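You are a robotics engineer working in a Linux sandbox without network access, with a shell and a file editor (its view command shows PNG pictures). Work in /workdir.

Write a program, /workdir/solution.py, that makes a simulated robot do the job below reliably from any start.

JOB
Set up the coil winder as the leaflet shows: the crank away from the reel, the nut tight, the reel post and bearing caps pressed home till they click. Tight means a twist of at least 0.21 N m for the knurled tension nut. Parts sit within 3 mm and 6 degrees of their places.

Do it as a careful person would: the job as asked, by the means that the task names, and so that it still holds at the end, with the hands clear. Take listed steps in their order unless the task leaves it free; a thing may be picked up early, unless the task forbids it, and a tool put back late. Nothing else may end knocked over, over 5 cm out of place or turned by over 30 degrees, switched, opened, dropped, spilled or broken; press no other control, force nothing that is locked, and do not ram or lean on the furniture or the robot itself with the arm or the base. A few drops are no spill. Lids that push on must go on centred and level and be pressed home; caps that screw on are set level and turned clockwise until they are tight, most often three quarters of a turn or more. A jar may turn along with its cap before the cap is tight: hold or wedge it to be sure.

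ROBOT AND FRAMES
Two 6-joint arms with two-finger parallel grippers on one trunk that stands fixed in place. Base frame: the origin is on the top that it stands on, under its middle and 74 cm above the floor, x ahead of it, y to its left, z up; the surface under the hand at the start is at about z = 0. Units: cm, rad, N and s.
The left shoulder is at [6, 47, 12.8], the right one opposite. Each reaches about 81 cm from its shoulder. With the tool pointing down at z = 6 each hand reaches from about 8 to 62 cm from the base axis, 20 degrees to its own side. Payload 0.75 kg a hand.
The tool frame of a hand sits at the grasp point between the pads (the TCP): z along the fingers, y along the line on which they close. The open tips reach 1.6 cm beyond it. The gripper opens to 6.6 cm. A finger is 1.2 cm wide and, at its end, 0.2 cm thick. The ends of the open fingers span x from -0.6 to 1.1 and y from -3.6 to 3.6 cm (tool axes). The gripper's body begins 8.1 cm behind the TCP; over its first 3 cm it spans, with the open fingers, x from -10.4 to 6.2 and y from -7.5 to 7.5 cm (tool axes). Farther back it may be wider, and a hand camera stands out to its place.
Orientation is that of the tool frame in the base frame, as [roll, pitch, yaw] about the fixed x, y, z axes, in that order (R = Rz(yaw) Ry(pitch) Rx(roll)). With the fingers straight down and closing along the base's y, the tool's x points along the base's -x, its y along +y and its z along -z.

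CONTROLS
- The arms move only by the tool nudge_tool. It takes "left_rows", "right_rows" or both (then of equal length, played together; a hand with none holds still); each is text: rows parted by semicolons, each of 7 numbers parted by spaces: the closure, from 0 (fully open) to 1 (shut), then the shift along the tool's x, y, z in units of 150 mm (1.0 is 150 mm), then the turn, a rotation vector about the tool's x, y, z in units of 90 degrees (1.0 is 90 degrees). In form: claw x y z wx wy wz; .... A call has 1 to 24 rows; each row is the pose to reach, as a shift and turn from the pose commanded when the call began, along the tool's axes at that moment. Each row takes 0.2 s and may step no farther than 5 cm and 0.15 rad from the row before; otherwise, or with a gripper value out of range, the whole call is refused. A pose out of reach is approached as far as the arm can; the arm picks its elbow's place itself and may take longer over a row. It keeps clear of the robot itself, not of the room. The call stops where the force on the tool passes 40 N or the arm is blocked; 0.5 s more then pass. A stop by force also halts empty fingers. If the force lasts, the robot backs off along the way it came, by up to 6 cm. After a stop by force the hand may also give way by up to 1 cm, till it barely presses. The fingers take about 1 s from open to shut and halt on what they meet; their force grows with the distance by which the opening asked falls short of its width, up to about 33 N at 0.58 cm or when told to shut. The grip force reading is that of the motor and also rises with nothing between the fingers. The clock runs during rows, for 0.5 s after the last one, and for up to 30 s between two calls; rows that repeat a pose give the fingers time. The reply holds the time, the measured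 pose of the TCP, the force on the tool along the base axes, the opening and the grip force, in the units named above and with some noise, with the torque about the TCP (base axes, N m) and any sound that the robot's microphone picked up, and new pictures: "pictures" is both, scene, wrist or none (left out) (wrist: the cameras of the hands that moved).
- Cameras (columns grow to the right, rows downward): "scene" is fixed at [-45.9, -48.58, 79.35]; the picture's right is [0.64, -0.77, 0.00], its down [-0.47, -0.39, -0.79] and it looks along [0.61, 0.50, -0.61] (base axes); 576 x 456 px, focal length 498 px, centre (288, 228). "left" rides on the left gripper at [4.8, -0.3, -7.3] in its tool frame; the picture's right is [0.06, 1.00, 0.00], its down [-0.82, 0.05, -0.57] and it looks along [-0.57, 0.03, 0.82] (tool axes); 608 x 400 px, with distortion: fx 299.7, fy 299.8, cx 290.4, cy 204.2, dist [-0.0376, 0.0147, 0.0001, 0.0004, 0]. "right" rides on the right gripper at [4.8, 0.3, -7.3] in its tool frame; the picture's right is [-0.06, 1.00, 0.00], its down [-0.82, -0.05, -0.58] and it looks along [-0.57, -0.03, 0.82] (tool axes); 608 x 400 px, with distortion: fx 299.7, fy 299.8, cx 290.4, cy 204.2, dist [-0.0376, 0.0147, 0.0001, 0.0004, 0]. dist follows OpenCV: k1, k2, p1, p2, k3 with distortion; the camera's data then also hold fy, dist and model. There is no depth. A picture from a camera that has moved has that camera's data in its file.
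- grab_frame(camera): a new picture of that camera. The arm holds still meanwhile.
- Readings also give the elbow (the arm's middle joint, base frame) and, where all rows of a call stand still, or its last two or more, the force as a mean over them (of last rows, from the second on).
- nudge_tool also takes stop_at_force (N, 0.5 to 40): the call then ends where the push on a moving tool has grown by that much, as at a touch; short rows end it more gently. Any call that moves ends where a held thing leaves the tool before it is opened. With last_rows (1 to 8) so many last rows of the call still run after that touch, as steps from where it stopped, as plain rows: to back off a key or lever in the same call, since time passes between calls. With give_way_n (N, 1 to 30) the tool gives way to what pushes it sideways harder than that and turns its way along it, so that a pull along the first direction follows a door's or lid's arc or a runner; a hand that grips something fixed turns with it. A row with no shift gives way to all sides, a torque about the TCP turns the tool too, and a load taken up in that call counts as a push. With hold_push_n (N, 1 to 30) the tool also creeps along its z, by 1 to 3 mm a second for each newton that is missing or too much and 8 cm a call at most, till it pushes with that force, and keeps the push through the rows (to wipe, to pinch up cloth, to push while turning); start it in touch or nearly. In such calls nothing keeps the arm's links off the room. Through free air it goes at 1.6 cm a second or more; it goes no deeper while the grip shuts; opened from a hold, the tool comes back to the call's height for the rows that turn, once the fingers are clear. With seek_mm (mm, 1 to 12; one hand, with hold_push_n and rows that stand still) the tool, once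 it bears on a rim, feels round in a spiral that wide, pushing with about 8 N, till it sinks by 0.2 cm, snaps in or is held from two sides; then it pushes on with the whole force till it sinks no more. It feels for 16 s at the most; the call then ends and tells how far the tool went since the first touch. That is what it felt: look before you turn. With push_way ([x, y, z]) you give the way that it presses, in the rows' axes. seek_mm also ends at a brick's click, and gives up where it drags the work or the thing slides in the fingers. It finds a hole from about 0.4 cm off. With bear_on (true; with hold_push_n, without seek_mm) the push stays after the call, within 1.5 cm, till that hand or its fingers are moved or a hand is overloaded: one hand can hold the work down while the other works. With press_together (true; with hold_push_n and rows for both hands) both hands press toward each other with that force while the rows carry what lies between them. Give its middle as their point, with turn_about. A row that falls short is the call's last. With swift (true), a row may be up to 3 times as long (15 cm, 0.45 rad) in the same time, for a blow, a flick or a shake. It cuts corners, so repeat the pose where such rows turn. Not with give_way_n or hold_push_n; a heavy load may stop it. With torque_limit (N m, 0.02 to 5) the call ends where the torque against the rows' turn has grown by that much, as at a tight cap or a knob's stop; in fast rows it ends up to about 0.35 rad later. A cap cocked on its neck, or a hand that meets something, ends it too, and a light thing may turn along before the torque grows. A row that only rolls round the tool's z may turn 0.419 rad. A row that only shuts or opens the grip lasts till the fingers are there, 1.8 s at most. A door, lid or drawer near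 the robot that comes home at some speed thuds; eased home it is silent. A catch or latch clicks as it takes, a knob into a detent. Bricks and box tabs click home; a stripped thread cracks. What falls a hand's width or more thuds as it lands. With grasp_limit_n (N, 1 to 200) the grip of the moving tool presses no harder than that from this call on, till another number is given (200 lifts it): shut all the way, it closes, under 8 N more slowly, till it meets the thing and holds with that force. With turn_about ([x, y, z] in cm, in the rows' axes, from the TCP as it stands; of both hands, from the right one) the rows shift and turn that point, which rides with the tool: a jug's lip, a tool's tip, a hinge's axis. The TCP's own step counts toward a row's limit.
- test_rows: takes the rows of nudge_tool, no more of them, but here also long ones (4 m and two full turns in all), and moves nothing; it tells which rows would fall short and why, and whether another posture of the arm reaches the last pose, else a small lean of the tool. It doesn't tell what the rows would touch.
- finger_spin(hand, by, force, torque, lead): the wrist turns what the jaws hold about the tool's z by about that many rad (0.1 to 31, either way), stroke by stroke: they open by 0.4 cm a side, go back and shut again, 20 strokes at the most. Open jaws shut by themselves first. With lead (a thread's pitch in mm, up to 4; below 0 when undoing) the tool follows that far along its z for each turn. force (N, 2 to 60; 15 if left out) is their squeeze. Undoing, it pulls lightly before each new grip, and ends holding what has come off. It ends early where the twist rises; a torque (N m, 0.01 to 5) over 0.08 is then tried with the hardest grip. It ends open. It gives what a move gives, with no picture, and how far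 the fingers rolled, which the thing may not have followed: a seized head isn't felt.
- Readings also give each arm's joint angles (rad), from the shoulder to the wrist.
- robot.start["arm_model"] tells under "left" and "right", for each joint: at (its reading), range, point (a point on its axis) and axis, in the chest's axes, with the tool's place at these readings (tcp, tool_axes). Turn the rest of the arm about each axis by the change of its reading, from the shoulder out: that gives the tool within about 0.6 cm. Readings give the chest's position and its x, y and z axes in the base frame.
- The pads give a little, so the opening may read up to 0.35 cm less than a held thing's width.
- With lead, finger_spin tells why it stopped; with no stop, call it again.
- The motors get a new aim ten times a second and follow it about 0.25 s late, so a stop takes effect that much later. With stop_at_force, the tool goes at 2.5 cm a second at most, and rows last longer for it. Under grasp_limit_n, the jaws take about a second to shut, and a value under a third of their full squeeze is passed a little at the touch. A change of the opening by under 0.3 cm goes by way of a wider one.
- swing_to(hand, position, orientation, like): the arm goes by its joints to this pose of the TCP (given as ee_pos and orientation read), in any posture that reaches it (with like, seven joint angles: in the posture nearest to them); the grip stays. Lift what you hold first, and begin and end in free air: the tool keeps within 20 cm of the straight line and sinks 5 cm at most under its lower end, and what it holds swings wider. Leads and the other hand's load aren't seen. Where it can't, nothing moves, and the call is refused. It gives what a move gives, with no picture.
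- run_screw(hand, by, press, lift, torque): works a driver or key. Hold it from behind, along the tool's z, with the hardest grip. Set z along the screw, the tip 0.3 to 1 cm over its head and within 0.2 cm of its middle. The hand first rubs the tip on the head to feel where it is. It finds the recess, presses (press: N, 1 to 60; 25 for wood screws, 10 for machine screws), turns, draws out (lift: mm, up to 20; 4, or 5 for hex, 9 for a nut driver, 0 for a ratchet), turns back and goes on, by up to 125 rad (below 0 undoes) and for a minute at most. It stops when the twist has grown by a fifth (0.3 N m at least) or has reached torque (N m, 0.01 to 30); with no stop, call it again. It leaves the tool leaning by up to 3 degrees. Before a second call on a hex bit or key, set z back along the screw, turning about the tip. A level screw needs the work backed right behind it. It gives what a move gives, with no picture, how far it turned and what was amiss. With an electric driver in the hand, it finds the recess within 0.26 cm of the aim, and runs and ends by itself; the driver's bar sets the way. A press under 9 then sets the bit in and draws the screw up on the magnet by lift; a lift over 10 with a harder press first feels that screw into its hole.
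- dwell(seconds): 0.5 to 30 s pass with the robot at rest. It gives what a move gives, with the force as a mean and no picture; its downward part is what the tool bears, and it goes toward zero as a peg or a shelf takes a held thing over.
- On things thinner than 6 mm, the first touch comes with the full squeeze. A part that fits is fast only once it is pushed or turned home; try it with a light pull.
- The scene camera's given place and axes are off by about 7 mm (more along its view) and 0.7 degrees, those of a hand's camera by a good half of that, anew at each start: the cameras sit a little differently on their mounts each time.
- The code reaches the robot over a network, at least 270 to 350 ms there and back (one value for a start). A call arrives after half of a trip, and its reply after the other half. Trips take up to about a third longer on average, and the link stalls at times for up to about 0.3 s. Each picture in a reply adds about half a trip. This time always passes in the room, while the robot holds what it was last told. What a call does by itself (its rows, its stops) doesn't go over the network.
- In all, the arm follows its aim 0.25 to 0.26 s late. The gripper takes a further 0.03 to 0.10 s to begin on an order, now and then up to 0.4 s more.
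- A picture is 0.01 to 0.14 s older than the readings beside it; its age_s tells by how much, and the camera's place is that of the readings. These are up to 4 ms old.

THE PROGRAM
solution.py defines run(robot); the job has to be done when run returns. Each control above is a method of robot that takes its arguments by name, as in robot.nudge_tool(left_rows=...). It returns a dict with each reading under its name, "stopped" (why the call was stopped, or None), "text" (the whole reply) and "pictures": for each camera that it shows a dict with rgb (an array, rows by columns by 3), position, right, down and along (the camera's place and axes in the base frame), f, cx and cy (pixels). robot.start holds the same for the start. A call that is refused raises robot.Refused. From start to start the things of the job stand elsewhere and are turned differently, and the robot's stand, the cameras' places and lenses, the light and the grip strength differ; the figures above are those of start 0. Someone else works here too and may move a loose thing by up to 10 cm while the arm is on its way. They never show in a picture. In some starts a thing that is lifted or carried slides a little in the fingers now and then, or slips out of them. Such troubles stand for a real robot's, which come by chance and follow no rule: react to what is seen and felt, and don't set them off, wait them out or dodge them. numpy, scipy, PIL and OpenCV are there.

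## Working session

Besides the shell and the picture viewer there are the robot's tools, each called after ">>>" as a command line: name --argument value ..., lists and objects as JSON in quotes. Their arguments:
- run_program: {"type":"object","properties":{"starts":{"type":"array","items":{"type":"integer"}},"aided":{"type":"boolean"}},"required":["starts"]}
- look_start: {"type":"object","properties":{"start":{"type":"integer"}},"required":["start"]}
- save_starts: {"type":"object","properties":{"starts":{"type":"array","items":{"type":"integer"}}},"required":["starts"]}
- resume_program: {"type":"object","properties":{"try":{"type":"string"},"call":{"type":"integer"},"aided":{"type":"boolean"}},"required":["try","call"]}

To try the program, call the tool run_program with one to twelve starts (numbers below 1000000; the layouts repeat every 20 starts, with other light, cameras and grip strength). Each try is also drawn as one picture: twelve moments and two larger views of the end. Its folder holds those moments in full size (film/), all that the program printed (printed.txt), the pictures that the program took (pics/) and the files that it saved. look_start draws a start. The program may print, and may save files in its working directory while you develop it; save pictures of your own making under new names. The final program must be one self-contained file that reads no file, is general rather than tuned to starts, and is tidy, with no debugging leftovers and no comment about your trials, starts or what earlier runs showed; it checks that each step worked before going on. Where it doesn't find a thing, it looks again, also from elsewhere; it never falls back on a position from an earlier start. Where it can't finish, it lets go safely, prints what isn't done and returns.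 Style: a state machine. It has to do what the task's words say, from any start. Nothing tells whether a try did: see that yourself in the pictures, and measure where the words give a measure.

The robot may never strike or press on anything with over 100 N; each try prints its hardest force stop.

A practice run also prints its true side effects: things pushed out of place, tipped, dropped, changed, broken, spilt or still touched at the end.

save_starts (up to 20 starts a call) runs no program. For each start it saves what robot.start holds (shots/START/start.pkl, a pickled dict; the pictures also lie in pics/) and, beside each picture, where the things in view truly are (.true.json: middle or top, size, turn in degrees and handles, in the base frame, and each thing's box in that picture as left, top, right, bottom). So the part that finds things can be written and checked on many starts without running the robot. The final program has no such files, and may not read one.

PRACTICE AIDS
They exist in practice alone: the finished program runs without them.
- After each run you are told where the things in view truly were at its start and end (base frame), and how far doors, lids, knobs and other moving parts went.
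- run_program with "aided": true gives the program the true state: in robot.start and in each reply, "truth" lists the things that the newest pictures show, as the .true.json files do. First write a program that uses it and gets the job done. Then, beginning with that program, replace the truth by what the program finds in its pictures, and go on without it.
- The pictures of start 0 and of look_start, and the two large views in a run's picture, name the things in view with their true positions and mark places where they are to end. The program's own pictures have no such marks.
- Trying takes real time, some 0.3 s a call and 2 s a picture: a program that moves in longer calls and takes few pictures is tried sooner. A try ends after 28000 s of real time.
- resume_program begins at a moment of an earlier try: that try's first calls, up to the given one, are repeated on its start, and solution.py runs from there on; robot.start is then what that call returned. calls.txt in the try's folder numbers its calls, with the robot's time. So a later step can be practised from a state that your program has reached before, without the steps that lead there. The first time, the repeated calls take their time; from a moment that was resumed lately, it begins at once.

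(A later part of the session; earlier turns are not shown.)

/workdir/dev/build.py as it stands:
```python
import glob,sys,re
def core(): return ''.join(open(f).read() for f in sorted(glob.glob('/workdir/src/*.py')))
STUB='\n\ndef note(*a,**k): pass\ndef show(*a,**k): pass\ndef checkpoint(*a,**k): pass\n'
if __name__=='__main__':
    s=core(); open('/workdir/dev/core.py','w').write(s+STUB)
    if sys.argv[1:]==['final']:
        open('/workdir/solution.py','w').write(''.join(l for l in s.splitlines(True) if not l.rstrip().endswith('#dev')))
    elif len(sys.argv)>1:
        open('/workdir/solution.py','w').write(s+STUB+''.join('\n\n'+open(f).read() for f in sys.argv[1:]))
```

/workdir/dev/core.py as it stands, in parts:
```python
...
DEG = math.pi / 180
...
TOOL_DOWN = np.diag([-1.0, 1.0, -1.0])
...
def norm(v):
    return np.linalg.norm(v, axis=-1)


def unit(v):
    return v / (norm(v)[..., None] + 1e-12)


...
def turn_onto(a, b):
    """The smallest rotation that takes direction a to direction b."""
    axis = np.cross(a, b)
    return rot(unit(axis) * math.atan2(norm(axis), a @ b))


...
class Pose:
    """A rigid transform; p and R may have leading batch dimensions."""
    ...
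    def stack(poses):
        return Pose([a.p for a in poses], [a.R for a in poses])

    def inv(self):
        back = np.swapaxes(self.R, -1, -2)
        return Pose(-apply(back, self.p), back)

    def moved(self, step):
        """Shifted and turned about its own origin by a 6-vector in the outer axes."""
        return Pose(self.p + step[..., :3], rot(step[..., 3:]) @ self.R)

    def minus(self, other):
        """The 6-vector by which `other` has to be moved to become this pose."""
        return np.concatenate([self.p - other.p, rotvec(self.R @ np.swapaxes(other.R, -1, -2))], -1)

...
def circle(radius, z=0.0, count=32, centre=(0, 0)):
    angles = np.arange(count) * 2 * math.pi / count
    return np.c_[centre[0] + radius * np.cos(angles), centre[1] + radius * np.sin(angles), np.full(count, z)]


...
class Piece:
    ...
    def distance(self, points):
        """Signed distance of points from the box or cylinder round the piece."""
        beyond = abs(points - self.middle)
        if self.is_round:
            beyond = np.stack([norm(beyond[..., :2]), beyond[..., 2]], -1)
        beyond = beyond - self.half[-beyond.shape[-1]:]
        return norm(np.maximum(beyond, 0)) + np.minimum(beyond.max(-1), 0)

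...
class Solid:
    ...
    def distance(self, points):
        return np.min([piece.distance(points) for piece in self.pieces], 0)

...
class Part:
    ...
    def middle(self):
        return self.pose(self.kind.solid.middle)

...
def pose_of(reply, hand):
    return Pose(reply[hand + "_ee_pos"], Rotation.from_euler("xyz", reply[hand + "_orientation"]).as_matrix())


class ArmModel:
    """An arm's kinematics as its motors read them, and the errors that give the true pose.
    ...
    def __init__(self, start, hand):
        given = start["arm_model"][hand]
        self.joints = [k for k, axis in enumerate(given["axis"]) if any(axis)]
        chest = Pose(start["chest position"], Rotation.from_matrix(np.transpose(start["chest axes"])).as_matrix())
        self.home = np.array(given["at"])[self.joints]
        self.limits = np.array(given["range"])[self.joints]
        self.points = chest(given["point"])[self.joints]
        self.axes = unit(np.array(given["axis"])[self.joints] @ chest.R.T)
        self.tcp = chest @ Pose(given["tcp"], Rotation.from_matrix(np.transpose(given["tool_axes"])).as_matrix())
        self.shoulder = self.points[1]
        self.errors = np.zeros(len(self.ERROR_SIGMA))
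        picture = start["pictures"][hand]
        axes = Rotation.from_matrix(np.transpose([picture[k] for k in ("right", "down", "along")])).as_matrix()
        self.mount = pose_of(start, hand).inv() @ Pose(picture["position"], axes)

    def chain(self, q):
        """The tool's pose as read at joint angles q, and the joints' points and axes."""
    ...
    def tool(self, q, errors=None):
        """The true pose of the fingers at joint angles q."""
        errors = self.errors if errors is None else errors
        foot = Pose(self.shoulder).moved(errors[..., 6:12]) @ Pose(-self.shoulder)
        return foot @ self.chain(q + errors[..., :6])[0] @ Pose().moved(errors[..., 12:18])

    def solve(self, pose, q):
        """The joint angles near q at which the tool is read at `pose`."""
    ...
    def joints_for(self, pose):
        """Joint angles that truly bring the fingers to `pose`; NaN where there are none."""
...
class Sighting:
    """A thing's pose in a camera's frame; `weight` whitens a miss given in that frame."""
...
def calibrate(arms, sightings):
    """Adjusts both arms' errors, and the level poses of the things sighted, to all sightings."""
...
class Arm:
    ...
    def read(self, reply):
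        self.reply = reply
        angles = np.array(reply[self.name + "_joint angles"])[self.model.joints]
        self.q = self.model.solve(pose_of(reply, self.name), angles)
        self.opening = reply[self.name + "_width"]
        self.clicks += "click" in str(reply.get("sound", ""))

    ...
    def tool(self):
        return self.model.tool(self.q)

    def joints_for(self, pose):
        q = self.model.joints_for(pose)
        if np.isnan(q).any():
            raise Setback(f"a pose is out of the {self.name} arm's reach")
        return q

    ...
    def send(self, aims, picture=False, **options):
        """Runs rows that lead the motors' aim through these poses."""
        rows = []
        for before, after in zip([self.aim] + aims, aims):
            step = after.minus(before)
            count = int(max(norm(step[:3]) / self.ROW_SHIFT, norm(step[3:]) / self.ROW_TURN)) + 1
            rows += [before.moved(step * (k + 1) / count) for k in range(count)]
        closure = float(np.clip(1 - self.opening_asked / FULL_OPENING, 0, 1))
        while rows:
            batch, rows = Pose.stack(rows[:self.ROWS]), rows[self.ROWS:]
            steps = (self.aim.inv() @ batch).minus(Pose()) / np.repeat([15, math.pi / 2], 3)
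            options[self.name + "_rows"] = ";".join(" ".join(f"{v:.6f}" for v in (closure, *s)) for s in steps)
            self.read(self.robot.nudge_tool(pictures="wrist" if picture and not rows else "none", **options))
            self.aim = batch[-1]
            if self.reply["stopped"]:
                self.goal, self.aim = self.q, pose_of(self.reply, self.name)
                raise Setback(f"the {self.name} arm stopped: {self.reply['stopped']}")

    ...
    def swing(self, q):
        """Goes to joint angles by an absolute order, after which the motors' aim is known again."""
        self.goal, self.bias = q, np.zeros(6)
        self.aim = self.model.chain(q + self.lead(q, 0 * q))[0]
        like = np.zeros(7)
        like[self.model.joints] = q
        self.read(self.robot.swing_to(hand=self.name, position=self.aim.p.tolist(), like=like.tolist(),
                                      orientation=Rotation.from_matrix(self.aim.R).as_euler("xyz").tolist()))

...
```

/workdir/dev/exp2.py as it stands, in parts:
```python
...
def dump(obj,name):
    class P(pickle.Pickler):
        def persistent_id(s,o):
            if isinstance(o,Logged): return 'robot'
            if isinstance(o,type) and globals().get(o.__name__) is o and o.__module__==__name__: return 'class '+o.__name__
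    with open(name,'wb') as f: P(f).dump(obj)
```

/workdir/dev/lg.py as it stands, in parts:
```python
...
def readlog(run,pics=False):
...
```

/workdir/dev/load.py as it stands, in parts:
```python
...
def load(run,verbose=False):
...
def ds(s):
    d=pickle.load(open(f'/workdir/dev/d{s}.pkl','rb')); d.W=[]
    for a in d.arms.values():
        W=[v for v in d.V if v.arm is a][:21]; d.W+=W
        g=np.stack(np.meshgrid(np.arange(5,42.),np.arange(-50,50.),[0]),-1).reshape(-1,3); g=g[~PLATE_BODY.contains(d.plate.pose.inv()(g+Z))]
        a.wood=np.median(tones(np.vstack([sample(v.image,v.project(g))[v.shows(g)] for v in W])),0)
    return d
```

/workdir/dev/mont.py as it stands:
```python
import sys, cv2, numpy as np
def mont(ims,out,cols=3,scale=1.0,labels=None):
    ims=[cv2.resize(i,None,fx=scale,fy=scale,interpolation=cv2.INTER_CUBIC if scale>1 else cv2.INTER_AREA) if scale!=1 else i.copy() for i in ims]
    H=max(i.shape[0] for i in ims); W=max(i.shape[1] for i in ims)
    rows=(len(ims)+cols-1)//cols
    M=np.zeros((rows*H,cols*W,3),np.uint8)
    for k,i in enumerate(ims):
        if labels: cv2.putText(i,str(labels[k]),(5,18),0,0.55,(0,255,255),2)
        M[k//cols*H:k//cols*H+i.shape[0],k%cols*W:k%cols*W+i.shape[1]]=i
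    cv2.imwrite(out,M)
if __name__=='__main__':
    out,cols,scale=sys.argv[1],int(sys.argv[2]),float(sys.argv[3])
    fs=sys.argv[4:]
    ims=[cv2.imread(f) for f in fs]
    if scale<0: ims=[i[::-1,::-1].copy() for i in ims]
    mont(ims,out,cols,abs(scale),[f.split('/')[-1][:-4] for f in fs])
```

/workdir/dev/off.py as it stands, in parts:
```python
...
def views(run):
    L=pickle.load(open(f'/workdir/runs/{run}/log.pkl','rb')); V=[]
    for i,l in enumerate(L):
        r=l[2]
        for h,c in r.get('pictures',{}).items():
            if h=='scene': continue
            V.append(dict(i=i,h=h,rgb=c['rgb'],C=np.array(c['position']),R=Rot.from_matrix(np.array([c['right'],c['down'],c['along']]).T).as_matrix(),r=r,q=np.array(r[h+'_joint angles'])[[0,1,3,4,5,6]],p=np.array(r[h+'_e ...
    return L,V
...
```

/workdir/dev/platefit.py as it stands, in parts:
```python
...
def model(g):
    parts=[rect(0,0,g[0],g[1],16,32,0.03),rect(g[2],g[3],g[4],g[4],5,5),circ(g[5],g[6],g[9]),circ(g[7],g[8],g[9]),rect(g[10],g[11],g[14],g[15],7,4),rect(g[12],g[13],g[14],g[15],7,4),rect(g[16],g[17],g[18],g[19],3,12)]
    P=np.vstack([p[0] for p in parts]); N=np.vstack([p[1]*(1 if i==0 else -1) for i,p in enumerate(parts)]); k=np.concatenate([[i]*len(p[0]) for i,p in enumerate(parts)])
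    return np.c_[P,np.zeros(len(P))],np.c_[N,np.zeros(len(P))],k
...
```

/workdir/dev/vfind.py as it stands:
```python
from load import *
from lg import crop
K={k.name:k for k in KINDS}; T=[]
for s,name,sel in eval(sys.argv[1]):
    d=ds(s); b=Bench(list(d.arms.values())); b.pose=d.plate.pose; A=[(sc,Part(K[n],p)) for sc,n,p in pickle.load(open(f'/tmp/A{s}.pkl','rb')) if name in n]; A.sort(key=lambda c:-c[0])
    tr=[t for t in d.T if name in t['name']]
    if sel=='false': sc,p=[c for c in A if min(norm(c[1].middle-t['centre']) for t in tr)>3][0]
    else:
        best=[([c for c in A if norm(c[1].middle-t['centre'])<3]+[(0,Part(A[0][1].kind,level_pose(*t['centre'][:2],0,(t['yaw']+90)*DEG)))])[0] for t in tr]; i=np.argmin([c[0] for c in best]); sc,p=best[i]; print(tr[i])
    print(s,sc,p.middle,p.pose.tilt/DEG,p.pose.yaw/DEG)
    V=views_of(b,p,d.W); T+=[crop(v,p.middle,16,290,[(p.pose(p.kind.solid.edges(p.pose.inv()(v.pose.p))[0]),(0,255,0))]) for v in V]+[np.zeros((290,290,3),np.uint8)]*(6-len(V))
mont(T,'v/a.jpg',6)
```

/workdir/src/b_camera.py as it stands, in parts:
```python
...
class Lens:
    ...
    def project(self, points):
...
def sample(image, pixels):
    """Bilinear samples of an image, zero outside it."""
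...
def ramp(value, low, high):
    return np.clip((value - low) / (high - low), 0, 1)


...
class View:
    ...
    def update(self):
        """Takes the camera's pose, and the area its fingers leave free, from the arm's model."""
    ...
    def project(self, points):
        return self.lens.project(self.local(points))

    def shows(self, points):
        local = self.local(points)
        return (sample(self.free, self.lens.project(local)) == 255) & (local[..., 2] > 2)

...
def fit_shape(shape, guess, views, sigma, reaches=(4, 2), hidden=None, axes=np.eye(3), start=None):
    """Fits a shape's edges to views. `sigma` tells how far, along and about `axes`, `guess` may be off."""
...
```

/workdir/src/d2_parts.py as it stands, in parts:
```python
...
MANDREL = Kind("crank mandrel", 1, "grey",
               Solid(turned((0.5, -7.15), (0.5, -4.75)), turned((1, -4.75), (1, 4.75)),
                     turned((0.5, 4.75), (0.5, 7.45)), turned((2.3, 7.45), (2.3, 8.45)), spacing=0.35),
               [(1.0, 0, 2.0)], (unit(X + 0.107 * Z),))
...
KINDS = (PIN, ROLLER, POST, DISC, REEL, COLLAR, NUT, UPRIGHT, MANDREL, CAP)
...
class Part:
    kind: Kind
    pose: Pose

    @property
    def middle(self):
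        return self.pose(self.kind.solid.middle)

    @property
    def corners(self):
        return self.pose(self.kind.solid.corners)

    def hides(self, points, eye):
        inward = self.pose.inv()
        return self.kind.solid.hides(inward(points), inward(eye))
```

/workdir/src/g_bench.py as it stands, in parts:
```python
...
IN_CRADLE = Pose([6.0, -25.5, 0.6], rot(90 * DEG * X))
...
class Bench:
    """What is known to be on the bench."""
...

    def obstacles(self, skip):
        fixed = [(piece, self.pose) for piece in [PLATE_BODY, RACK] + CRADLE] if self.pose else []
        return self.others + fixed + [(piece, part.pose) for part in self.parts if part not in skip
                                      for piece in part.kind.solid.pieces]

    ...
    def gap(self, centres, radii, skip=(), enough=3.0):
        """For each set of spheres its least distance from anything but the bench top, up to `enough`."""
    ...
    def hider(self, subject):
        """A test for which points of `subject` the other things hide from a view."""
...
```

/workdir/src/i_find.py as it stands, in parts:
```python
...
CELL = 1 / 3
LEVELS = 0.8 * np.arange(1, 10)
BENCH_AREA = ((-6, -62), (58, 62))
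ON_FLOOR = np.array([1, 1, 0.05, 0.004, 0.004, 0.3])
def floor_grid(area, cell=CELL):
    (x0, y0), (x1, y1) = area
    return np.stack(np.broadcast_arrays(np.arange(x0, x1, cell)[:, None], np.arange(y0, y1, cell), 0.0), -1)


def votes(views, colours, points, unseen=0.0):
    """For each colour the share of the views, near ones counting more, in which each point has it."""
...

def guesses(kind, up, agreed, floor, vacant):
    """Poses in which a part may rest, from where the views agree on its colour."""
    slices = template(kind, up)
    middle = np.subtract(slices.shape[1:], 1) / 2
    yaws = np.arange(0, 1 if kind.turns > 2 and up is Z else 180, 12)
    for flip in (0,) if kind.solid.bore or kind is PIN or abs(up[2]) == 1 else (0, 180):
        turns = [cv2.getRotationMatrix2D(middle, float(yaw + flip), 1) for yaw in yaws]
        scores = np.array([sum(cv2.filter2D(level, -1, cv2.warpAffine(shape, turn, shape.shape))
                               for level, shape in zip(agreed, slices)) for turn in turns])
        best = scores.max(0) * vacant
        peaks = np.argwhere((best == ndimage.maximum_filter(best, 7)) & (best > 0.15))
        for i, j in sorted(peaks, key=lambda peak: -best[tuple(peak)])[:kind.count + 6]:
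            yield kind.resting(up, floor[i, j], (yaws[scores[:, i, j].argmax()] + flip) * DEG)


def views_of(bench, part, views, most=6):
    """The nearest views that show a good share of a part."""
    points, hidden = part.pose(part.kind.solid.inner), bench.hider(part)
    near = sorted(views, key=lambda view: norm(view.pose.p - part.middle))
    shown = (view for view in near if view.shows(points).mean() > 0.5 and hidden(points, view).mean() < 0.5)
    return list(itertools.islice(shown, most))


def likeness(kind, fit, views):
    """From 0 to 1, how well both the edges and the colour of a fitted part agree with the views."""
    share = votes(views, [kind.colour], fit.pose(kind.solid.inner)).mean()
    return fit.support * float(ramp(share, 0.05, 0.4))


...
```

View /workdir/v/a.jpg

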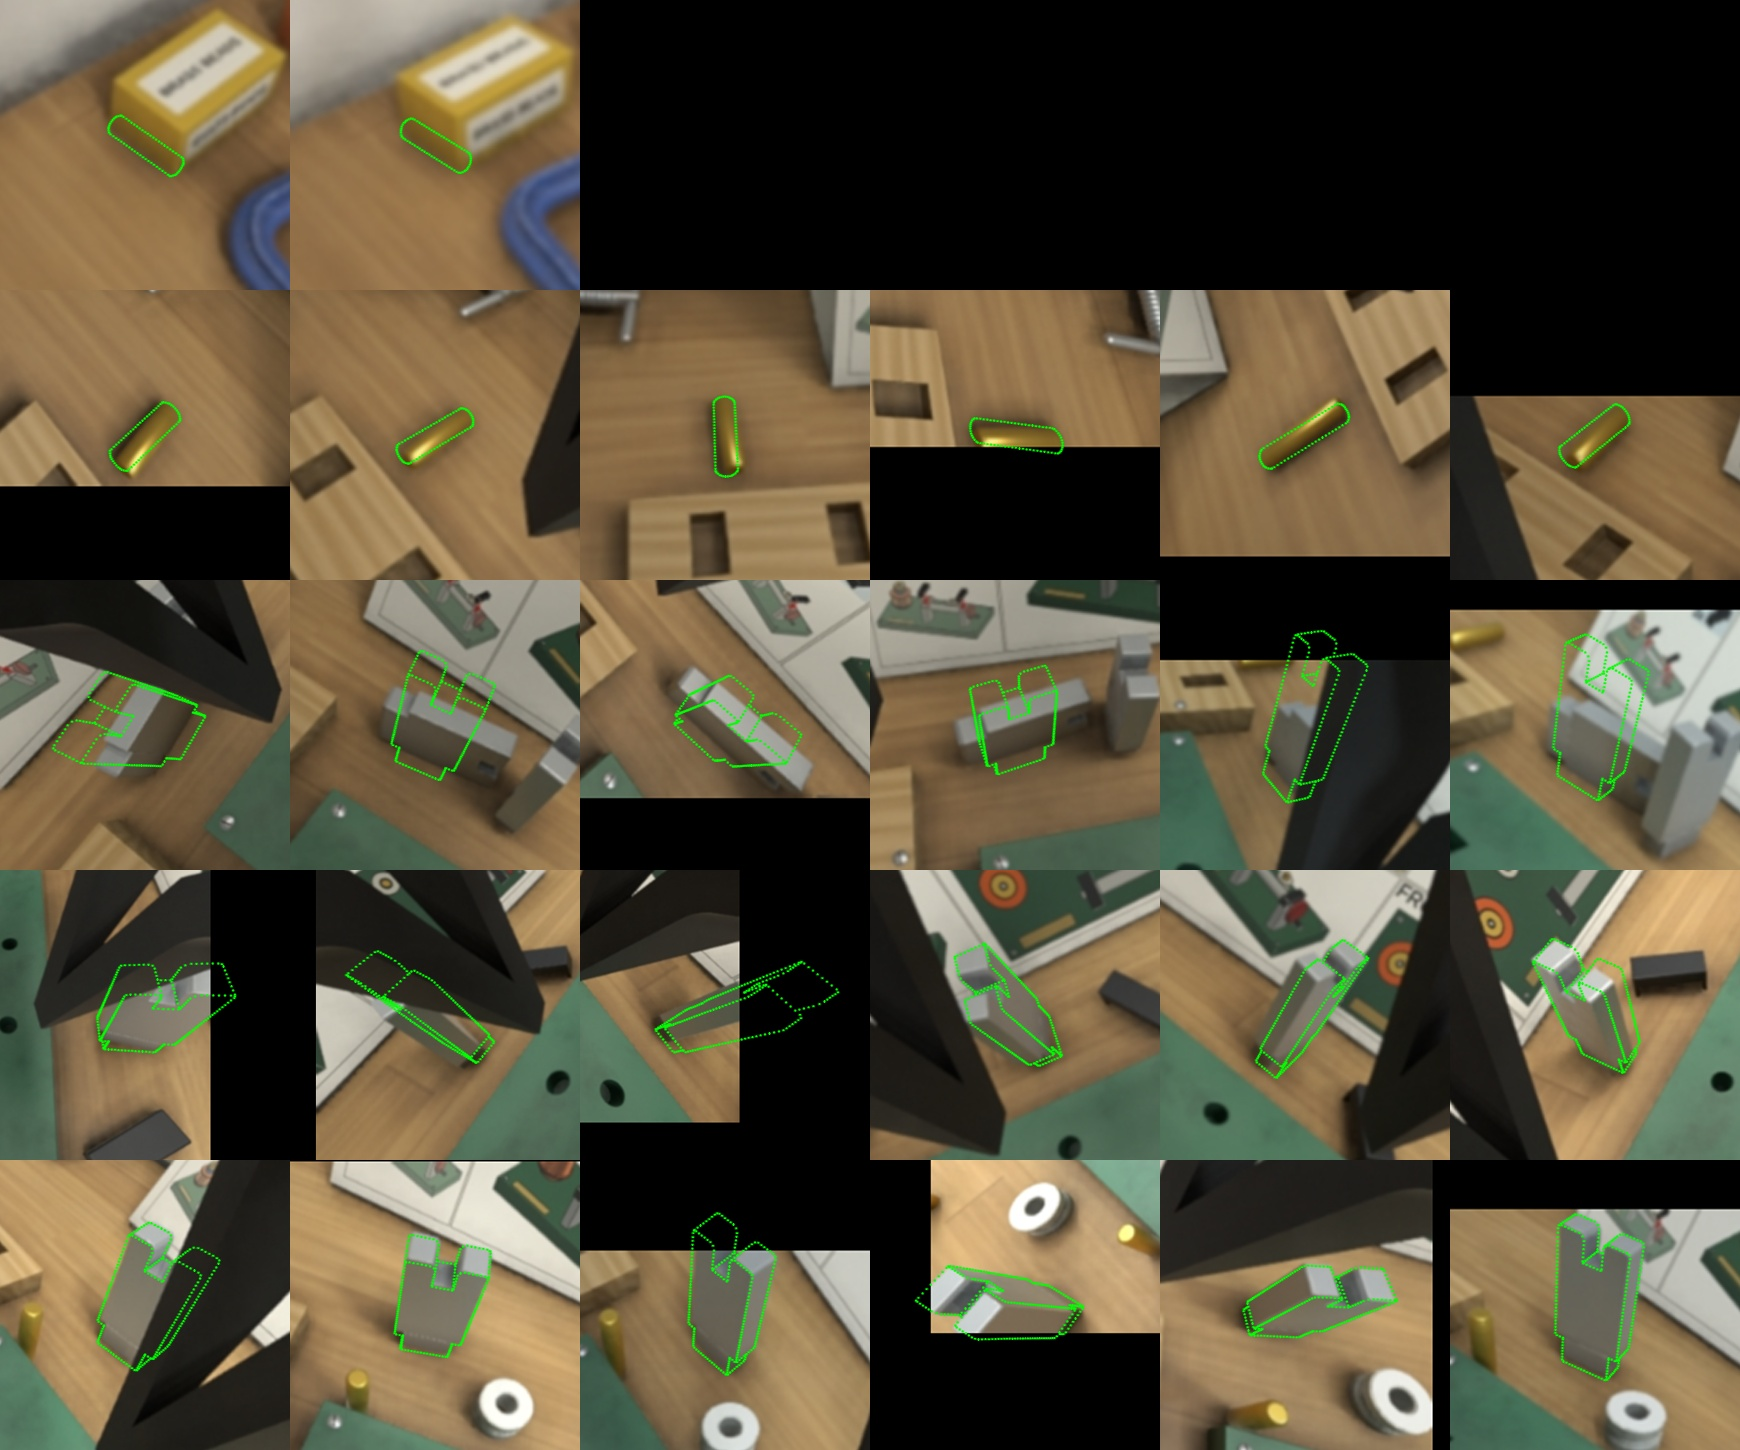

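```bash
cd /workdir; python3 - <<'E'
p='src/i_find.py'; s=open(p).read()
a=s.index('def likeness')
s=s.replace("def guesses(kind, up, agreed, floor, vacant):","def guesses(kind, up, agreed, floor, vacant, most):").replace("[:kind.count + 6]","[:most]").replace("best > 0.15","best > 0.1")
s=s[:s.index('def likeness')]+'''def spill(part, view):
    """The share of the band round a part's outline that has the part's colour too."""
    corners = cv2.convexHull(view.project(part.corners).astype(np.float32))[:, 0]
    sides = np.roll(corners, -1, 0) - corners
    band = corners + sides * np.array([0.2, 0.5, 0.8])[:, None, None] + 4 * unit(sides)[:, ::-1] * [1, -1]
    return np.average(sample(view.colours[part.kind.colour], band).mean(0), weights=norm(sides) + 1e-6) / 255


def likeness(kind, fit, views):
    """From 0 to 1, how well both the edges and the colour of a fitted part agree with the views."""
    score = fit.support * ramp(votes(views, [kind.colour], fit.pose(kind.solid.inner)).mean(), 0.05, 0.35)
    if kind.colour in ("brass", "blue", "orange"):
        score *= 1 - np.mean([spill(Part(kind, fit.pose), view) for view in views])
    return float(score)


def best_fit(bench, part, views, spread=0.0, reaches=(6, 3, 2), sigma=ON_FLOOR):
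    """Fits a resting part from starts up to `spread` cm off; gives its likeness and the fit."""
    steps = [np.zeros(6)]
    if spread:
        steps += [np.r_[shift, 0, 0, 0] for shift in circle(spread, count=6)]
        if part.kind.turns == 2 or part.pose.tilt > 0.5:
            steps += [np.r_[0, 0, 0, 0, 0, spread * turn] for turn in (-0.8, -0.4, 0.4, 0.8)]
    fits = [fit_shape(part.kind.solid, Pose(part.middle).moved(step) @ Pose(-part.middle) @ part.pose,
                      views, sigma, reaches, bench.hider(part)) for step in steps]
    return max(((likeness(part.kind, fit, views), fit) for fit in fits), key=lambda pair: pair[0])


def covered(views, floor):
    """Where hardly a view shows the bare bench or plate."""
    return votes(views, ["wood", "green"], floor).sum(0) < 0.25


def overlap(part, other):
    inner = other.pose.inv()(part.pose(part.kind.solid.inner))
    return (other.kind.solid.distance(inner) < 0).mean() > 0.08


def find_parts(bench, views, area=BENCH_AREA):
    """Adds the missing parts that the views show within an area: first the plain ones, then the doubtful."""
    floor, colours = bench.floor(floor_grid(area)), list({kind.colour for kind in bench.missing()})
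    agreed = dict(zip(colours, np.stack([votes(views, colours, floor + height * Z) for height in LEVELS], 1)))
    bulk = CELL * ndimage.distance_transform_edt(covered(views, floor)) > 4
    beside_bulk = CELL * ndimage.distance_transform_edt(~bulk) > 4
    for most, spread, least in ((5, 0, 0.68), (12, 0.5, 0.52)):
        vacant = beside_bulk & (bench.gap((floor + 0.9 * Z).reshape(-1, 1, 3), np.zeros(1)) > 0).reshape(bulk.shape)
        tries = [Part(kind, pose) for kind in bench.missing() for up in kind.ups
                 for pose in guesses(kind, up, agreed[kind.colour], floor, vacant, most)]
        found = []
        for part in tries + [Part(MANDREL, bench.pose @ IN_CRADLE)] * (MANDREL in bench.missing()):
            near = views_of(bench, part, views)
            if len(near) > 1:
                score, fit = best_fit(bench, part, near, spread)
                found.append(Part(part.kind, fit.pose, score))
        for part in sorted(found, key=lambda part: -part.likeness):
            if part.likeness > least and part.kind in bench.missing() and not any(
                    overlap(part, other) or overlap(other, part) for other in bench.parts):
                bench.parts.append(part)
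'''
open(p,'w').write(s)
p='src/d2_parts.py'; s=open(p).read()
s=s.replace("    pose: Pose\n\n    @property\n    def middle","    pose: Pose\n    likeness: float = 0.0\n    fitted: bool = False\n\n    @property\n    def middle")
open(p,'w').write(s)
p='src/g_bench.py'; s=open(p).read()
s=s.replace('''    def obstacles(self''','''    def missing(self):
        return [kind for kind in KINDS if sum(part.kind is kind for part in self.parts) < kind.count]

    def obstacles(self''')
open(p,'w').write(s)
E
cat > dev/tfind.py <<'E'
from load import *
for s in [int(a) for a in sys.argv[1:]]:
    d=ds(s); b=Bench(list(d.arms.values())); b.pose=d.plate.pose; t0=time.time(); find_parts(b,d.W); o=''
    pickle.dump([(p.likeness,p.kind.name,p.pose) for p in b.parts],open(f'/tmp/A{s}.pkl','wb'))
    for p in sorted(b.parts,key=lambda p:KINDS.index(p.kind)):
        t=min(d.T,key=lambda t:norm(p.middle-t['centre'])); e=norm(p.middle-t['centre']); ok=t['name']==p.kind.name and e<2 and (p.kind is MANDREL or abs(p.pose.tilt/DEG-t['tilt'])<5)
        o+=f" {p.kind.name[-4:]} {p.likeness:.2f}"+('' if ok else f" WRONG[{t['name'][-6:]} {e:.1f} t{p.pose.tilt/DEG:.0f}]")
    print(s,round(time.time()-t0),o,[k.name for k in b.missing()])
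E
python3 dev/build.py; (./py dev/tfind.py 20 22 25 8 > /tmp/o1 &  ./py dev/tfind.py 30 33 37 39; wait; cat /tmp/o1)
```

```text
30 53   pin 0.89  pin 0.88 ller 0.79 ller 0.73 post 0.68 disc 0.82 reel 0.79 llar 0.81  nut 0.74 ight 0.75 ight 0.65 drel 0.63  cap 0.82  cap 0.81 []
33 46   pin 0.68  pin 0.59 ller 0.80 ller 0.74 post 0.80 disc 0.92 reel 0.82 llar 0.91  nut 0.79 ight 0.78 ight 0.67 drel 0.65  cap 0.87  cap 0.86 []
37 21   pin 0.94  pin 0.90 ller 0.88 ller 0.75 post 0.70 disc 0.86 reel 0.82 llar 0.87  nut 0.77 ight 0.88 ight 0.87 drel 0.71  cap 0.89  cap 0.88 []
39 44   pin 0.93  pin 0.81 ller 0.82 ller 0.81 post 0.78 disc 0.83 reel 0.80 llar 0.90  nut 0.81 ight 0.86 ight 0.84 drel 0.60  cap 0.78  cap 0.74 []
20 49   pin 0.94  pin 0.90 ller 0.78 ller 0.67 post 0.73 disc 0.90 reel 0.73 llar 0.91  nut 0.86 ight 0.77 ight 0.86 drel 0.53  cap 0.79  cap 0.79 []
22 22   pin 0.90  pin 0.67 ller 0.77 ller 0.74 post 0.72 disc 0.89 reel 0.74 llar 0.78  nut 0.79 ight 0.84 ight 0.81 drel 0.61  cap 0.82  cap 0.75 []
25 34   pin 0.89  pin 0.73 ller 0.84 ller 0.78 post 0.74 disc 0.90 reel 0.79 llar 0.91  nut 0.77 ight 0.90 ight 0.86 drel 0.72  cap 0.86  cap 0.76 []
8 20   pin 0.92  pin 0.91 ller 0.81 ller 0.73 post 0.71 disc 0.85 reel 0.68 llar 0.87  nut 0.73 ight 0.78 ight 0.76 drel 0.68  cap 0.88  cap 0.75 []
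```

```bash
cd /workdir; cat > dev/tland.py <<'E'
from load import *
K={k.name:k for k in KINDS}
def bearing(view,part,fit):
    pose=view.pose.inv()@fit.pose; across=turn_onto(Z,unit(pose(part.kind.solid.middle))).T*[[1],[1],[0]]
    return Sighting(view.arm,view.q,part,pose,np.kron(np.diag([1,0]),across)/(0.02+0.0012*norm(pose.p)))
def sights(b,V):
    S=[]
    for p in b.parts:
        for v in views_of(b,p,V,10):
            f=fit_shape(p.kind.solid,p.pose,[v],ON_FLOOR*[1,1,1,1,1,.05],(8,4,2,2),b.hider(p))
            if f.support>.65 and v.shows(p.pose(p.kind.solid.inner)).mean()>.9 and p.kind is not MANDREL: S.append(bearing(v,p,f))
    return S
def res(S): return np.array([ (s.weight/np.abs(np.linalg.norm(s.weight[0])))[:2]@((s.arm.model.tool(s.q)@s.arm.model.mount).inv()@s.thing.pose).minus(s.pose) for s in S])*10
for s in [int(a) for a in sys.argv[1:]]:
    d=ds(s); arms=list(d.arms.values()); b=Bench(arms); b.pose=d.plate.pose; b.parts=[Part(K[n],p,sc) for sc,n,p in pickle.load(open(f'/tmp/A{s}.pkl','rb'))]
    def err():
        P=[p for p in b.parts if p.kind is not MANDREL]; A=np.array([p.middle[:2] for p in P])@[1,1j]; B=np.array([min([t for t in d.T if t['name']==p.kind.name],key=lambda t:norm(p.middle-t['centre']))['centre'][:2] for p in P])@[1,1j]
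        A-=A.mean(); B-=B.mean(); r=(A.conj()*B).sum(); e=abs(A*r/abs(r)-B)*10; return f'xy rms {np.sqrt((e**2).mean()):.1f} max {e.max():.1f}'
    Q={a.name:a.model.joints_for(Pose.stack([Pose(a.model.shoulder*[1,1,0]+[r*.6,-np.sign(a.model.shoulder[1])*r*.8,2],TOOL_DOWN) for r in(14,22,32,45,54)])) for a in arms}
    def zz(): return [ (a.model.tool(Q[a.name]).p[:,2]*10-20).round(1).tolist() for a in arms]
    C=[v for v in d.V if v not in d.W]
    print(s,err(),'close',res(sights(b,C)).std().round(2))
    for it,V in enumerate([d.W,d.W,d.V]):
        S=sights(b,V); r0=res(S).std(); calibrate(arms,d.S+S); b.pose=d.plate.pose
        for v in d.V: v.update()
        print('  ',len(S),f'res {r0:.2f}->{res(S).std():.2f}',err(),'close',res(sights(b,C)).std().round(2),zz())
E
(./py dev/tland.py 20 22 25 8 > /tmp/o1 &  ./py dev/tland.py 30 33 37 39; wait; cat /tmp/o1)
```

```text
30 xy rms 0.6 max 0.9 close 0.59
   82 res 0.62->0.46 xy rms 0.8 max 2.2 close 0.7 [[-0.1, -0.0, 0.0, 0.1, 0.1], [0.3, 0.2, 0.1, 0.0, -0.1]]
   82 res 0.46->0.46 xy rms 0.8 max 2.2 close 0.69 [[-0.1, -0.0, 0.0, 0.1, 0.1], [0.2, 0.2, 0.1, 0.0, -0.1]]
   88 res 0.55->0.47 xy rms 0.6 max 0.9 close 0.26 [[-0.1, -0.0, 0.0, 0.1, 0.2], [0.1, 0.1, 0.0, -0.0, -0.1]]
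33 xy rms 0.7 max 1.6 close 0.82
   85 res 0.74->0.61 xy rms 0.7 max 1.5 close 0.48 [[-0.1, 0.0, 0.1, 0.1, 0.2], [0.1, 0.0, -0.0, -0.1, -0.2]]
   84 res 0.57->0.57 xy rms 0.8 max 1.7 close 0.44 [[-0.0, 0.0, 0.0, 0.0, 0.0], [0.1, 0.0, -0.0, -0.1, -0.2]]
   99 res 0.55->0.53 xy rms 0.7 max 1.7 close 0.31 [[-0.4, -0.2, -0.0, 0.1, 0.2], [0.0, 0.0, -0.0, -0.0, -0.1]]
37 xy rms 0.7 max 1.2 close 0.43
   96 res 0.41->0.27 xy rms 0.6 max 0.9 close 0.37 [[-0.0, -0.0, -0.0, 0.0, 0.0], [-0.0, -0.0, -0.0, -0.0, -0.0]]
   98 res 0.26->0.26 xy rms 0.6 max 0.9 close 0.37 [[-0.0, -0.0, -0.0, 0.0, 0.0], [0.0, -0.0, -0.0, -0.0, -0.0]]
   106 res 0.28->0.26 xy rms 0.6 max 0.9 close 0.29 [[-0.2, -0.1, -0.1, -0.0, -0.0], [-0.1, -0.1, -0.0, -0.0, -0.0]]
39 xy rms 0.6 max 0.9 close 0.7
   86 res 0.38->0.24 xy rms 0.5 max 0.9 close 0.52 [[-0.2, -0.1, -0.0, 0.1, 0.1], [-0.1, -0.1, -0.1, -0.1, -0.1]]
   88 res 0.25->0.24 xy rms 0.5 max 0.9 close 0.5 [[-0.2, -0.1, -0.0, 0.1, 0.1], [-0.1, -0.1, -0.1, -0.1, -0.1]]
   87 res 0.33->0.26 xy rms 0.4 max 0.8 close 0.24 [[-0.5, -0.3, -0.1, 0.2, 0.3], [-0.1, -0.1, -0.1, -0.1, -0.1]]
20 xy rms 0.8 max 1.4 close 1.03
   87 res 0.77->0.62 xy rms 0.5 max 0.7 close 0.99 [[0.2, 0.1, 0.1, 0.1, 0.0], [0.0, 0.0, -0.0, -0.0, -0.0]]
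   85 res 0.61->0.60 xy rms 0.5 max 0.7 close 1.03 [[0.1, 0.1, 0.0, 0.0, -0.0], [0.0, 0.0, -0.0, -0.0, -0.0]]
   90 res 0.73->0.74 xy rms 0.5 max 0.8 close 0.95 [[0.2, 0.1, 0.1, 0.0, 0.0], [-0.2, -0.1, -0.0, 0.0, 0.1]]
22 xy rms 0.8 max 2.3 close 1.08
   91 res 0.67->0.40 xy rms 0.8 max 2.3 close 1.03 [[-0.1, -0.1, -0.0, 0.0, 0.0], [0.2, 0.2, 0.1, 0.0, -0.0]]
   89 res 0.42->0.41 xy rms 0.7 max 2.0 close 0.9 [[-0.1, -0.1, -0.0, 0.0, 0.0], [0.2, 0.1, 0.1, 0.0, -0.1]]
   101 res 0.43->0.38 xy rms 0.5 max 1.2 close 0.81 [[-0.2, -0.1, 0.0, 0.1, 0.1], [0.0, 0.0, -0.0, -0.0, -0.0]]
25 xy rms 0.6 max 1.2 close 0.96
   105 res 0.41->0.29 xy rms 0.6 max 1.0 close 0.91 [[-0.2, -0.1, -0.1, 0.0, 0.1], [-0.1, -0.0, 0.0, 0.0, 0.1]]
   105 res 0.29->0.29 xy rms 0.6 max 1.0 close 0.93 [[-0.2, -0.1, -0.1, 0.0, 0.1], [-0.1, -0.0, 0.0, 0.0, 0.1]]
   110 res 0.28->0.27 xy rms 0.6 max 0.9 close 0.9 [[-0.3, -0.2, -0.1, 0.0, 0.1], [0.2, 0.1, 0.1, 0.0, 0.0]]
8 xy rms 0.6 max 0.9 close 0.47
   84 res 0.42->0.25 xy rms 0.5 max 0.7 close 0.3 [[-0.3, -0.2, -0.1, 0.0, 0.1], [0.1, 0.1, 0.0, 0.0, -0.0]]
   84 res 0.60->0.57 xy rms 0.5 max 0.7 close 0.32 [[-0.3, -0.2, -0.1, 0.0, 0.1], [0.0, 0.0, 0.0, -0.0, -0.0]]
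   104 res 0.52->0.52 xy rms 0.5 max 0.7 close 0.24 [[-0.6, -0.4, -0.3, -0.1, 0.1], [0.0, 0.0, 0.0, 0.0, 0.0]]
```

```bash
cd /workdir
cat > dev/stiff.py <<'E'
from lg import *
for s in(7,8):
  L=readlog(f'013_start{s}'); st=L[0][2]
  for h in('left','right'):
    m=ArmModel(st,h); aim=None; D=[]
    for n,k,r in L[1:]:
        if n=='swing_to' and k['hand']==h: aim=Pose(k['position'],Rotation.from_euler('xyz',k['orientation']).as_matrix())
        elif n=='nudge_tool' and h+'_rows' in k:
            row=np.array(k[h+'_rows'].split(';')[-1].split(),float); aim=aim@Pose().moved(row[1:]*np.repeat([15,math.pi/2],3))
            if r['stopped'] or 'seek_mm' in k: break
        else: continue
        q=m.solve(pose_of(r,h),np.array(r[h+'_joint angles'])[m.joints]); qa=m.solve(aim,q); T,P,A=m.chain(q)
        tau=np.cross(A,T.p-P)/100@r[h+'_force']+A@r[h+'_moment']; D.append(np.r_[tau,qa-q,norm(P[4,:2]-m.shoulder[:2])])
    D=np.array(D); o=[]
    for j in range(6):
        A=np.c_[-D[:,6+j],np.ones(len(D)),D[:,12]-45]; c=np.linalg.lstsq(A,D[:,j],rcond=None)[0]; o.append(f'K{j+1}={c[0]:.1f} c={c[1]:.2f},{c[2]:.3f} sd {D[:,j].std():.2f}->{(A@c-D[:,j]).std():.2f}')
    print(s,h,len(D),' | '.join(o))
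E
./py dev/stiff.py
```

```text
7 left 53 K1=11.0 c=-0.03,-0.001 sd 0.33->0.32 | K2=50.3 c=-1.46,-0.038 sd 1.71->1.57 | K3=225.1 c=-1.41,0.005 sd 2.69->2.02 | K4=4.0 c=-0.05,-0.003 sd 0.13->0.12 | K5=-72.1 c=-0.09,-0.005 sd 1.93->1.87 | K6=3.6 c=-0.01,0.000 sd 0.04->0.03
7 right 123 K1=21.7 c=0.06,-0.002 sd 0.29->0.28 | K2=166.3 c=-2.35,-0.022 sd 2.62->1.77 | K3=182.5 c=-2.34,-0.020 sd 2.61->2.04 | K4=21.0 c=0.02,0.003 sd 0.15->0.13 | K5=-4.4 c=0.02,0.019 sd 1.29->1.28 | K6=0.5 c=0.00,0.001 sd 0.03->0.03
8 left 238 K1=7.9 c=-0.02,-0.001 sd 0.30->0.30 | K2=99.8 c=-1.65,-0.034 sd 2.11->1.78 | K3=208.2 c=-1.92,0.007 sd 2.67->1.87 | K4=-0.6 c=-0.02,-0.002 sd 0.14->0.14 | K5=-26.7 c=0.06,0.009 sd 1.60->1.59 | K6=1.6 c=0.00,-0.000 sd 0.03->0.03
8 right 96 K1=5.7 c=0.06,0.000 sd 0.30->0.30 | K2=173.0 c=-2.53,-0.026 sd 2.59->1.75 | K3=184.1 c=-1.17,0.026 sd 2.15->1.44 | K4=7.9 c=0.03,0.003 sd 0.15->0.14 | K5=14.1 c=0.19,0.037 sd 1.00->0.95 | K6=0.1 c=0.00,0.001 sd 0.03->0.03
```

```bash
cd /workdir; cat >> dev/stiff.py <<'E'
    if s==8:
      for i in np.flatnonzero(D[:,1]<-6): 
        if i and D[i,1]<D[i-1,1]: print((D[i]-D[i-1])[:6].round(2),((D[i]-D[i-1])[6:12]*1000).round(1),D[i,12].round())
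E
./py dev/stiff.py | grep -v K1
```

```text
[-0.03 -2.87 -1.38 -0.12  0.32 -0.05] [ 0.3  6.3  5.3  0.8 -8.9  2.6] 53.0
[ 0.02 -3.75 -0.75 -0.13  1.32 -0.01] [ 0.7 20.7 -2.2 -2.6 -1.3 -1.3] 45.0
[ 0.22 -2.04  0.76  0.28  1.46  0.05] [-0.3  7.5  4.3 -0.4 -7.7  0.8] 45.0
[-0.08 -0.38 -0.15 -0.03  0.04  0.01] [-0.3  5.1  2.9  0.8 -0.   0.9] 45.0
[-0.29 -0.57 -0.95 -0.05 -0.46  0.03] [-0.4  3.8  1.7  0.5  3.4 -1.6] 45.0
[ 0.16 -3.45 -2.85  0.05 -0.49 -0.  ] [ 0.3  6.3  3.7 -1.1 -7.   1.7] 45.0
[-0.08 -6.04 -3.15 -0.09  0.36  0.04] [-0.8 21.7 -6.1  1.1  3.1 -1.6] 52.0
[-0.09 -3.73 -4.09 -0.13 -1.39 -0.04] [-0.   6.3  5.7 -0.2 -6.1 -0.2] 50.0
[ 0.07 -1.58  0.24  0.1   1.01 -0.  ] [-0.2  8.3  6.2 -0.8 -9.1 -0.3] 49.0
[ 0.28 -2.46 -1.48  0.05 -0.09 -0.03] [-1.5  9.1  7.8  0.  -3.9 -0.9] 49.0
[-0.69 -2.81 -1.24 -0.29  0.64 -0.  ] [-0.9  9.2  4.7  1.1 -6.5 -3.5] 43.0
[ 0.22 -2.54 -2.11  0.   -0.19  0.01] [-3.7 10.4  6.3  0.  -3.5 -0.7] 42.0
```

```bash
cd /workdir
grep -E "^(13[7-9]|14[0-9]) " runs/013_start7/notes.txt | cut -c1-170 | grep -v stopped; grep -E "placed" runs/013_start7/notes.txt | cut -c1-150
```

```text
137 280s   seek [ 3.29 -3.67  7.77 -1.18 -0.02 -0.75] [-5.5, 7.2, 9.5] 1.14 []
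137 280s ['t: 280.1', "left joints allow a turn about the tool's z of: [2.967, -2.967]", 'the left tool went since the first touch: [0.43, -0.33, -0.51]']
138 281s   0 [ 6.83 -8.61  6.26 -2.1  -0.82 -0.31] [-0.1, -3.2, 18.1] 1.14 []
139 282s   -0.40 [ 7.61 -9.65  6.1  -2.44 -1.02 -0.19] [3.8, -9.3, 16.5] 1.14 []
140 284s   -0.90 [ 10.06 -11.88   0.06  -2.52  -1.22   0.18] [1.2, -2.7, 18.0] 1.21 []
141 285s   -1.40 [ 10.23 -13.53  -1.28  -3.08  -1.26   0.06] [6.0, -10.2, 17.6] 1.15 []
142 286s   -2 [ 10.48 -14.31  -7.9   -2.98  -1.46  -0.24] [2.2, -5.4, 20.5] 1.14 []
143 287s   -2.70 [  9.83 -16.14 -11.82  -3.25  -1.45  -0.69] [-0.1, -3.4, 25.1] 1.15 []
144 288s   relax [  5.52  -8.48 -12.25  -1.7   -0.48  -0.67] [3.4, -8.3, 1.7] 1.15 []
145 290s   open [  8.34  -1.73 -13.2   -0.66  -0.37  -0.31] [1.3, -3.4, -0.1] 2.20 []
146 292s placed 0.93 [ 0.34 -0.05 -2.79 -0.09  0.17  0.34] [28.36  8.7   5.69] ([28.8, 8.6, 5.7], -1.0, 0)
146 292s == cork brake disc left 0.45 4.40 6.00 lean 0.00 t 1.06
147 299s look 0.94 115 [-0.56  0.09 -0.18  0.    0.   -0.  ]
149 301s  down [ 5.73 -2.57  1.25 -0.47 -0.29  0.06]
43 103s placed 0.97 [ 0.05  0.   -3.06 -0.3   0.45 -0.05] [31.02  1.78  3.1 ] ([31.4, 1.6, 3.1], -27.0, 0)
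92 191s placed 0.79 [ 0.51  0.16  0.12 -0.23  0.51 -0.01] [31.02  1.76  3.37] ([31.4, 1.6, 3.4], -139.0, 0)
114 226s placed 0.84 [ 0.46  0.42 -0.46  0.21 -0.06 -0.02] [31.11 -5.29  3.38] ([31.5, -5.4, 3.4], 131.0, 0)
146 292s placed 0.93 [ 0.34 -0.05 -2.79 -0.09  0.17  0.34] [28.36  8.7   5.69] ([28.8, 8.6, 5.7], -1.0, 0)
170 333s placed 0.98 [ 1.05 -0.59 -0.79 -1.68 -1.37  0.  ] [28.36  8.72  3.22] ([28.8, 8.6, 3.3], 51.0, 0)
193 371s placed 0.92 [ 0.42  0.13 -0.19  0.09  0.33 -0.23] [28.35  8.72  5.6 ] ([28.8, 8.6, 5.6], 43.0, 0)
214 402s placed 0.86 [ 0.84  0.68 -0.52 -1.15 -0.24  0.07] [28.35  8.7   8.21] ([28.8, 8.6, 8.2], -21.0, 0)
238 436s placed 0.98 [ 0.26 -0.35 -2.36 -0.07 -0.03  0.28] [23.28 -0.9   4.92] ([23.6, -1.0, 4.7], -90.0, 0)
259 469s placed 0.87 [ 0.04  0.32 -2.73  0.21  0.06 -0.1 ] [ 23.4  -12.32   4.94] ([23.6, -12.4, 4.7], 90.0, 0)
280 505s placed 0.76 [ 0.28 -0.12 -1.51 -0.84 -0.11 -0.23] [23.36 -7.25  7.91] ([23.6, -8.2, 7.7], -90.0, 11)
303 538s placed 0.85 [ 0.4   0.76 -3.74 -0.75 -0.42  0.43] [23.25 -0.91  8.89] ([23.6, -1.0, 8.7], 90.0, 0)
326 571s placed 0.97 [-0.11  0.59 -3.97 -0.18 -0.51 -0.  ] [ 23.42 -12.31   8.92] ([23.6, -12.4, 8.7], -90.0, 0)
```

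```bash
cd /workdir; ./py - <<'E'
from lg import *
T=[];N=[]
for s in(7,8):
  for pat in('pin_placed','post_placed','post_look','pin_look'):
    f=sorted(glob.glob(f'/workdir/runs/013_start{s}/dbg/*{pat}*'))[0]; im=cv2.imread(f); m=(im[...,1]>200)&(im[...,0]<90)&(im[...,2]<90); y,x=np.nonzero(m); c=((x.min()+x.max())/2,(y.min()+y.max())/2); w=int(max(np.ptp(x),np.ptp(y))+40)
    T.append(cv2.resize(cv2.getRectSubPix(im,(w,w),c),(450,450),interpolation=cv2.INTER_CUBIC)); N.append(f'{s} {pat}')
mont(T,'v/a.jpg',4,1,N)
E
grep -E "look" runs/013_start[78]/notes.txt | cut -d: -f2 | cut -c1-70 | paste - - | head -14
```

```text
23 75s look 0.90 68 [-0.77  0.27 -0.13  0.    0.   -0.  ]	44 108s look 0.96 68 [-0.63  0.07 -0.18 -0.    0.   -0.  ]
70 158s look 0.85 98 [-0.02  0.04 -0.09  0.   -0.    0.  ]	93 196s look 0.84 98 [-0.14  0.23 -0.07 -0.    0.    0.  ]
116 238s look 0.93 163 [-0.44  0.27 -0.12 -0.   -0.   -0.01]	147 299s look 0.94 115 [-0.56  0.09 -0.18  0.    0.   -0.  ]
171 338s look 0.84 76 [-0.89  0.23 -0.02  0.   -0.    0.  ]	194 375s look 0.87 79 [-0.66 -0.02 -0.13 -0.   -0.    0.  ]
215 405s look 0.99 146 [-0.62  0.07 -0.27  0.    0.    0.  ]	239 440s look 0.95 135 [-0.58  0.2  -0.12 -0.   -0.    0.02]
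262 480s look 0.83 128 [-0.06  0.18 -0.02 -0.   -0.    0.  ]	281 509s look 0.97 116 [-0.18  0.28 -0.17 -0.   -0.    0.02]
304 543s look 0.98 116 [-0.26  0.3  -0.18 -0.    0.    0.02]	328 578s look 0.82 80 [-0.76  0.1  -0.19 -0.    0.   -0.  ]
23 74s look 0.93 68 [ 0.25 -0.12 -0.37 -0.   -0.    0.  ]	50 114s look 0.94 68 [ 0.26 -0.05 -0.25  0.   -0.    0.  ]
78 163s look 0.79 97 [ 0.13 -0.12 -0.12  0.   -0.   -0.  ]	101 200s look 0.83 95 [-0.18 -0.19 -0.07 -0.   -0.   -0.  ]
123 240s look 0.86 164 [ 0.22 -0.21  0.01  0.   -0.   -0.01]	146 276s look 0.96 93 [ 0.24 -0.23 -0.13  0.   -0.   -0.  ]
169 314s look 0.82 176 [ 0.27 -0.02 -0.02  0.    0.   -0.  ]	192 352s look 0.83 82 [ 0.18 -0.08 -0.08  0.   -0.   -0.  ]
213 384s look 0.99 144 [ 0.24 -0.21 -0.17  0.   -0.   -0.01]	233 418s look 0.75 148 [ 0.23 -0.32 -0.05  0.   -0.   -0.  ]
258 463s look 0.85 88 [-0.02 -0.2  -0.04  0.    0.   -0.  ]	277 497s look 0.69 116 [ 0.11 -0.33 -0.13 -0.    0.   -0.01]
301 539s look 0.87 116 [-0.03 -0.29 -0.11 -0.   -0.   -0.01]	325 581s look 0.80 85 [ 0.3  -0.21 -0.16  0.   -0.    0.  ]
```

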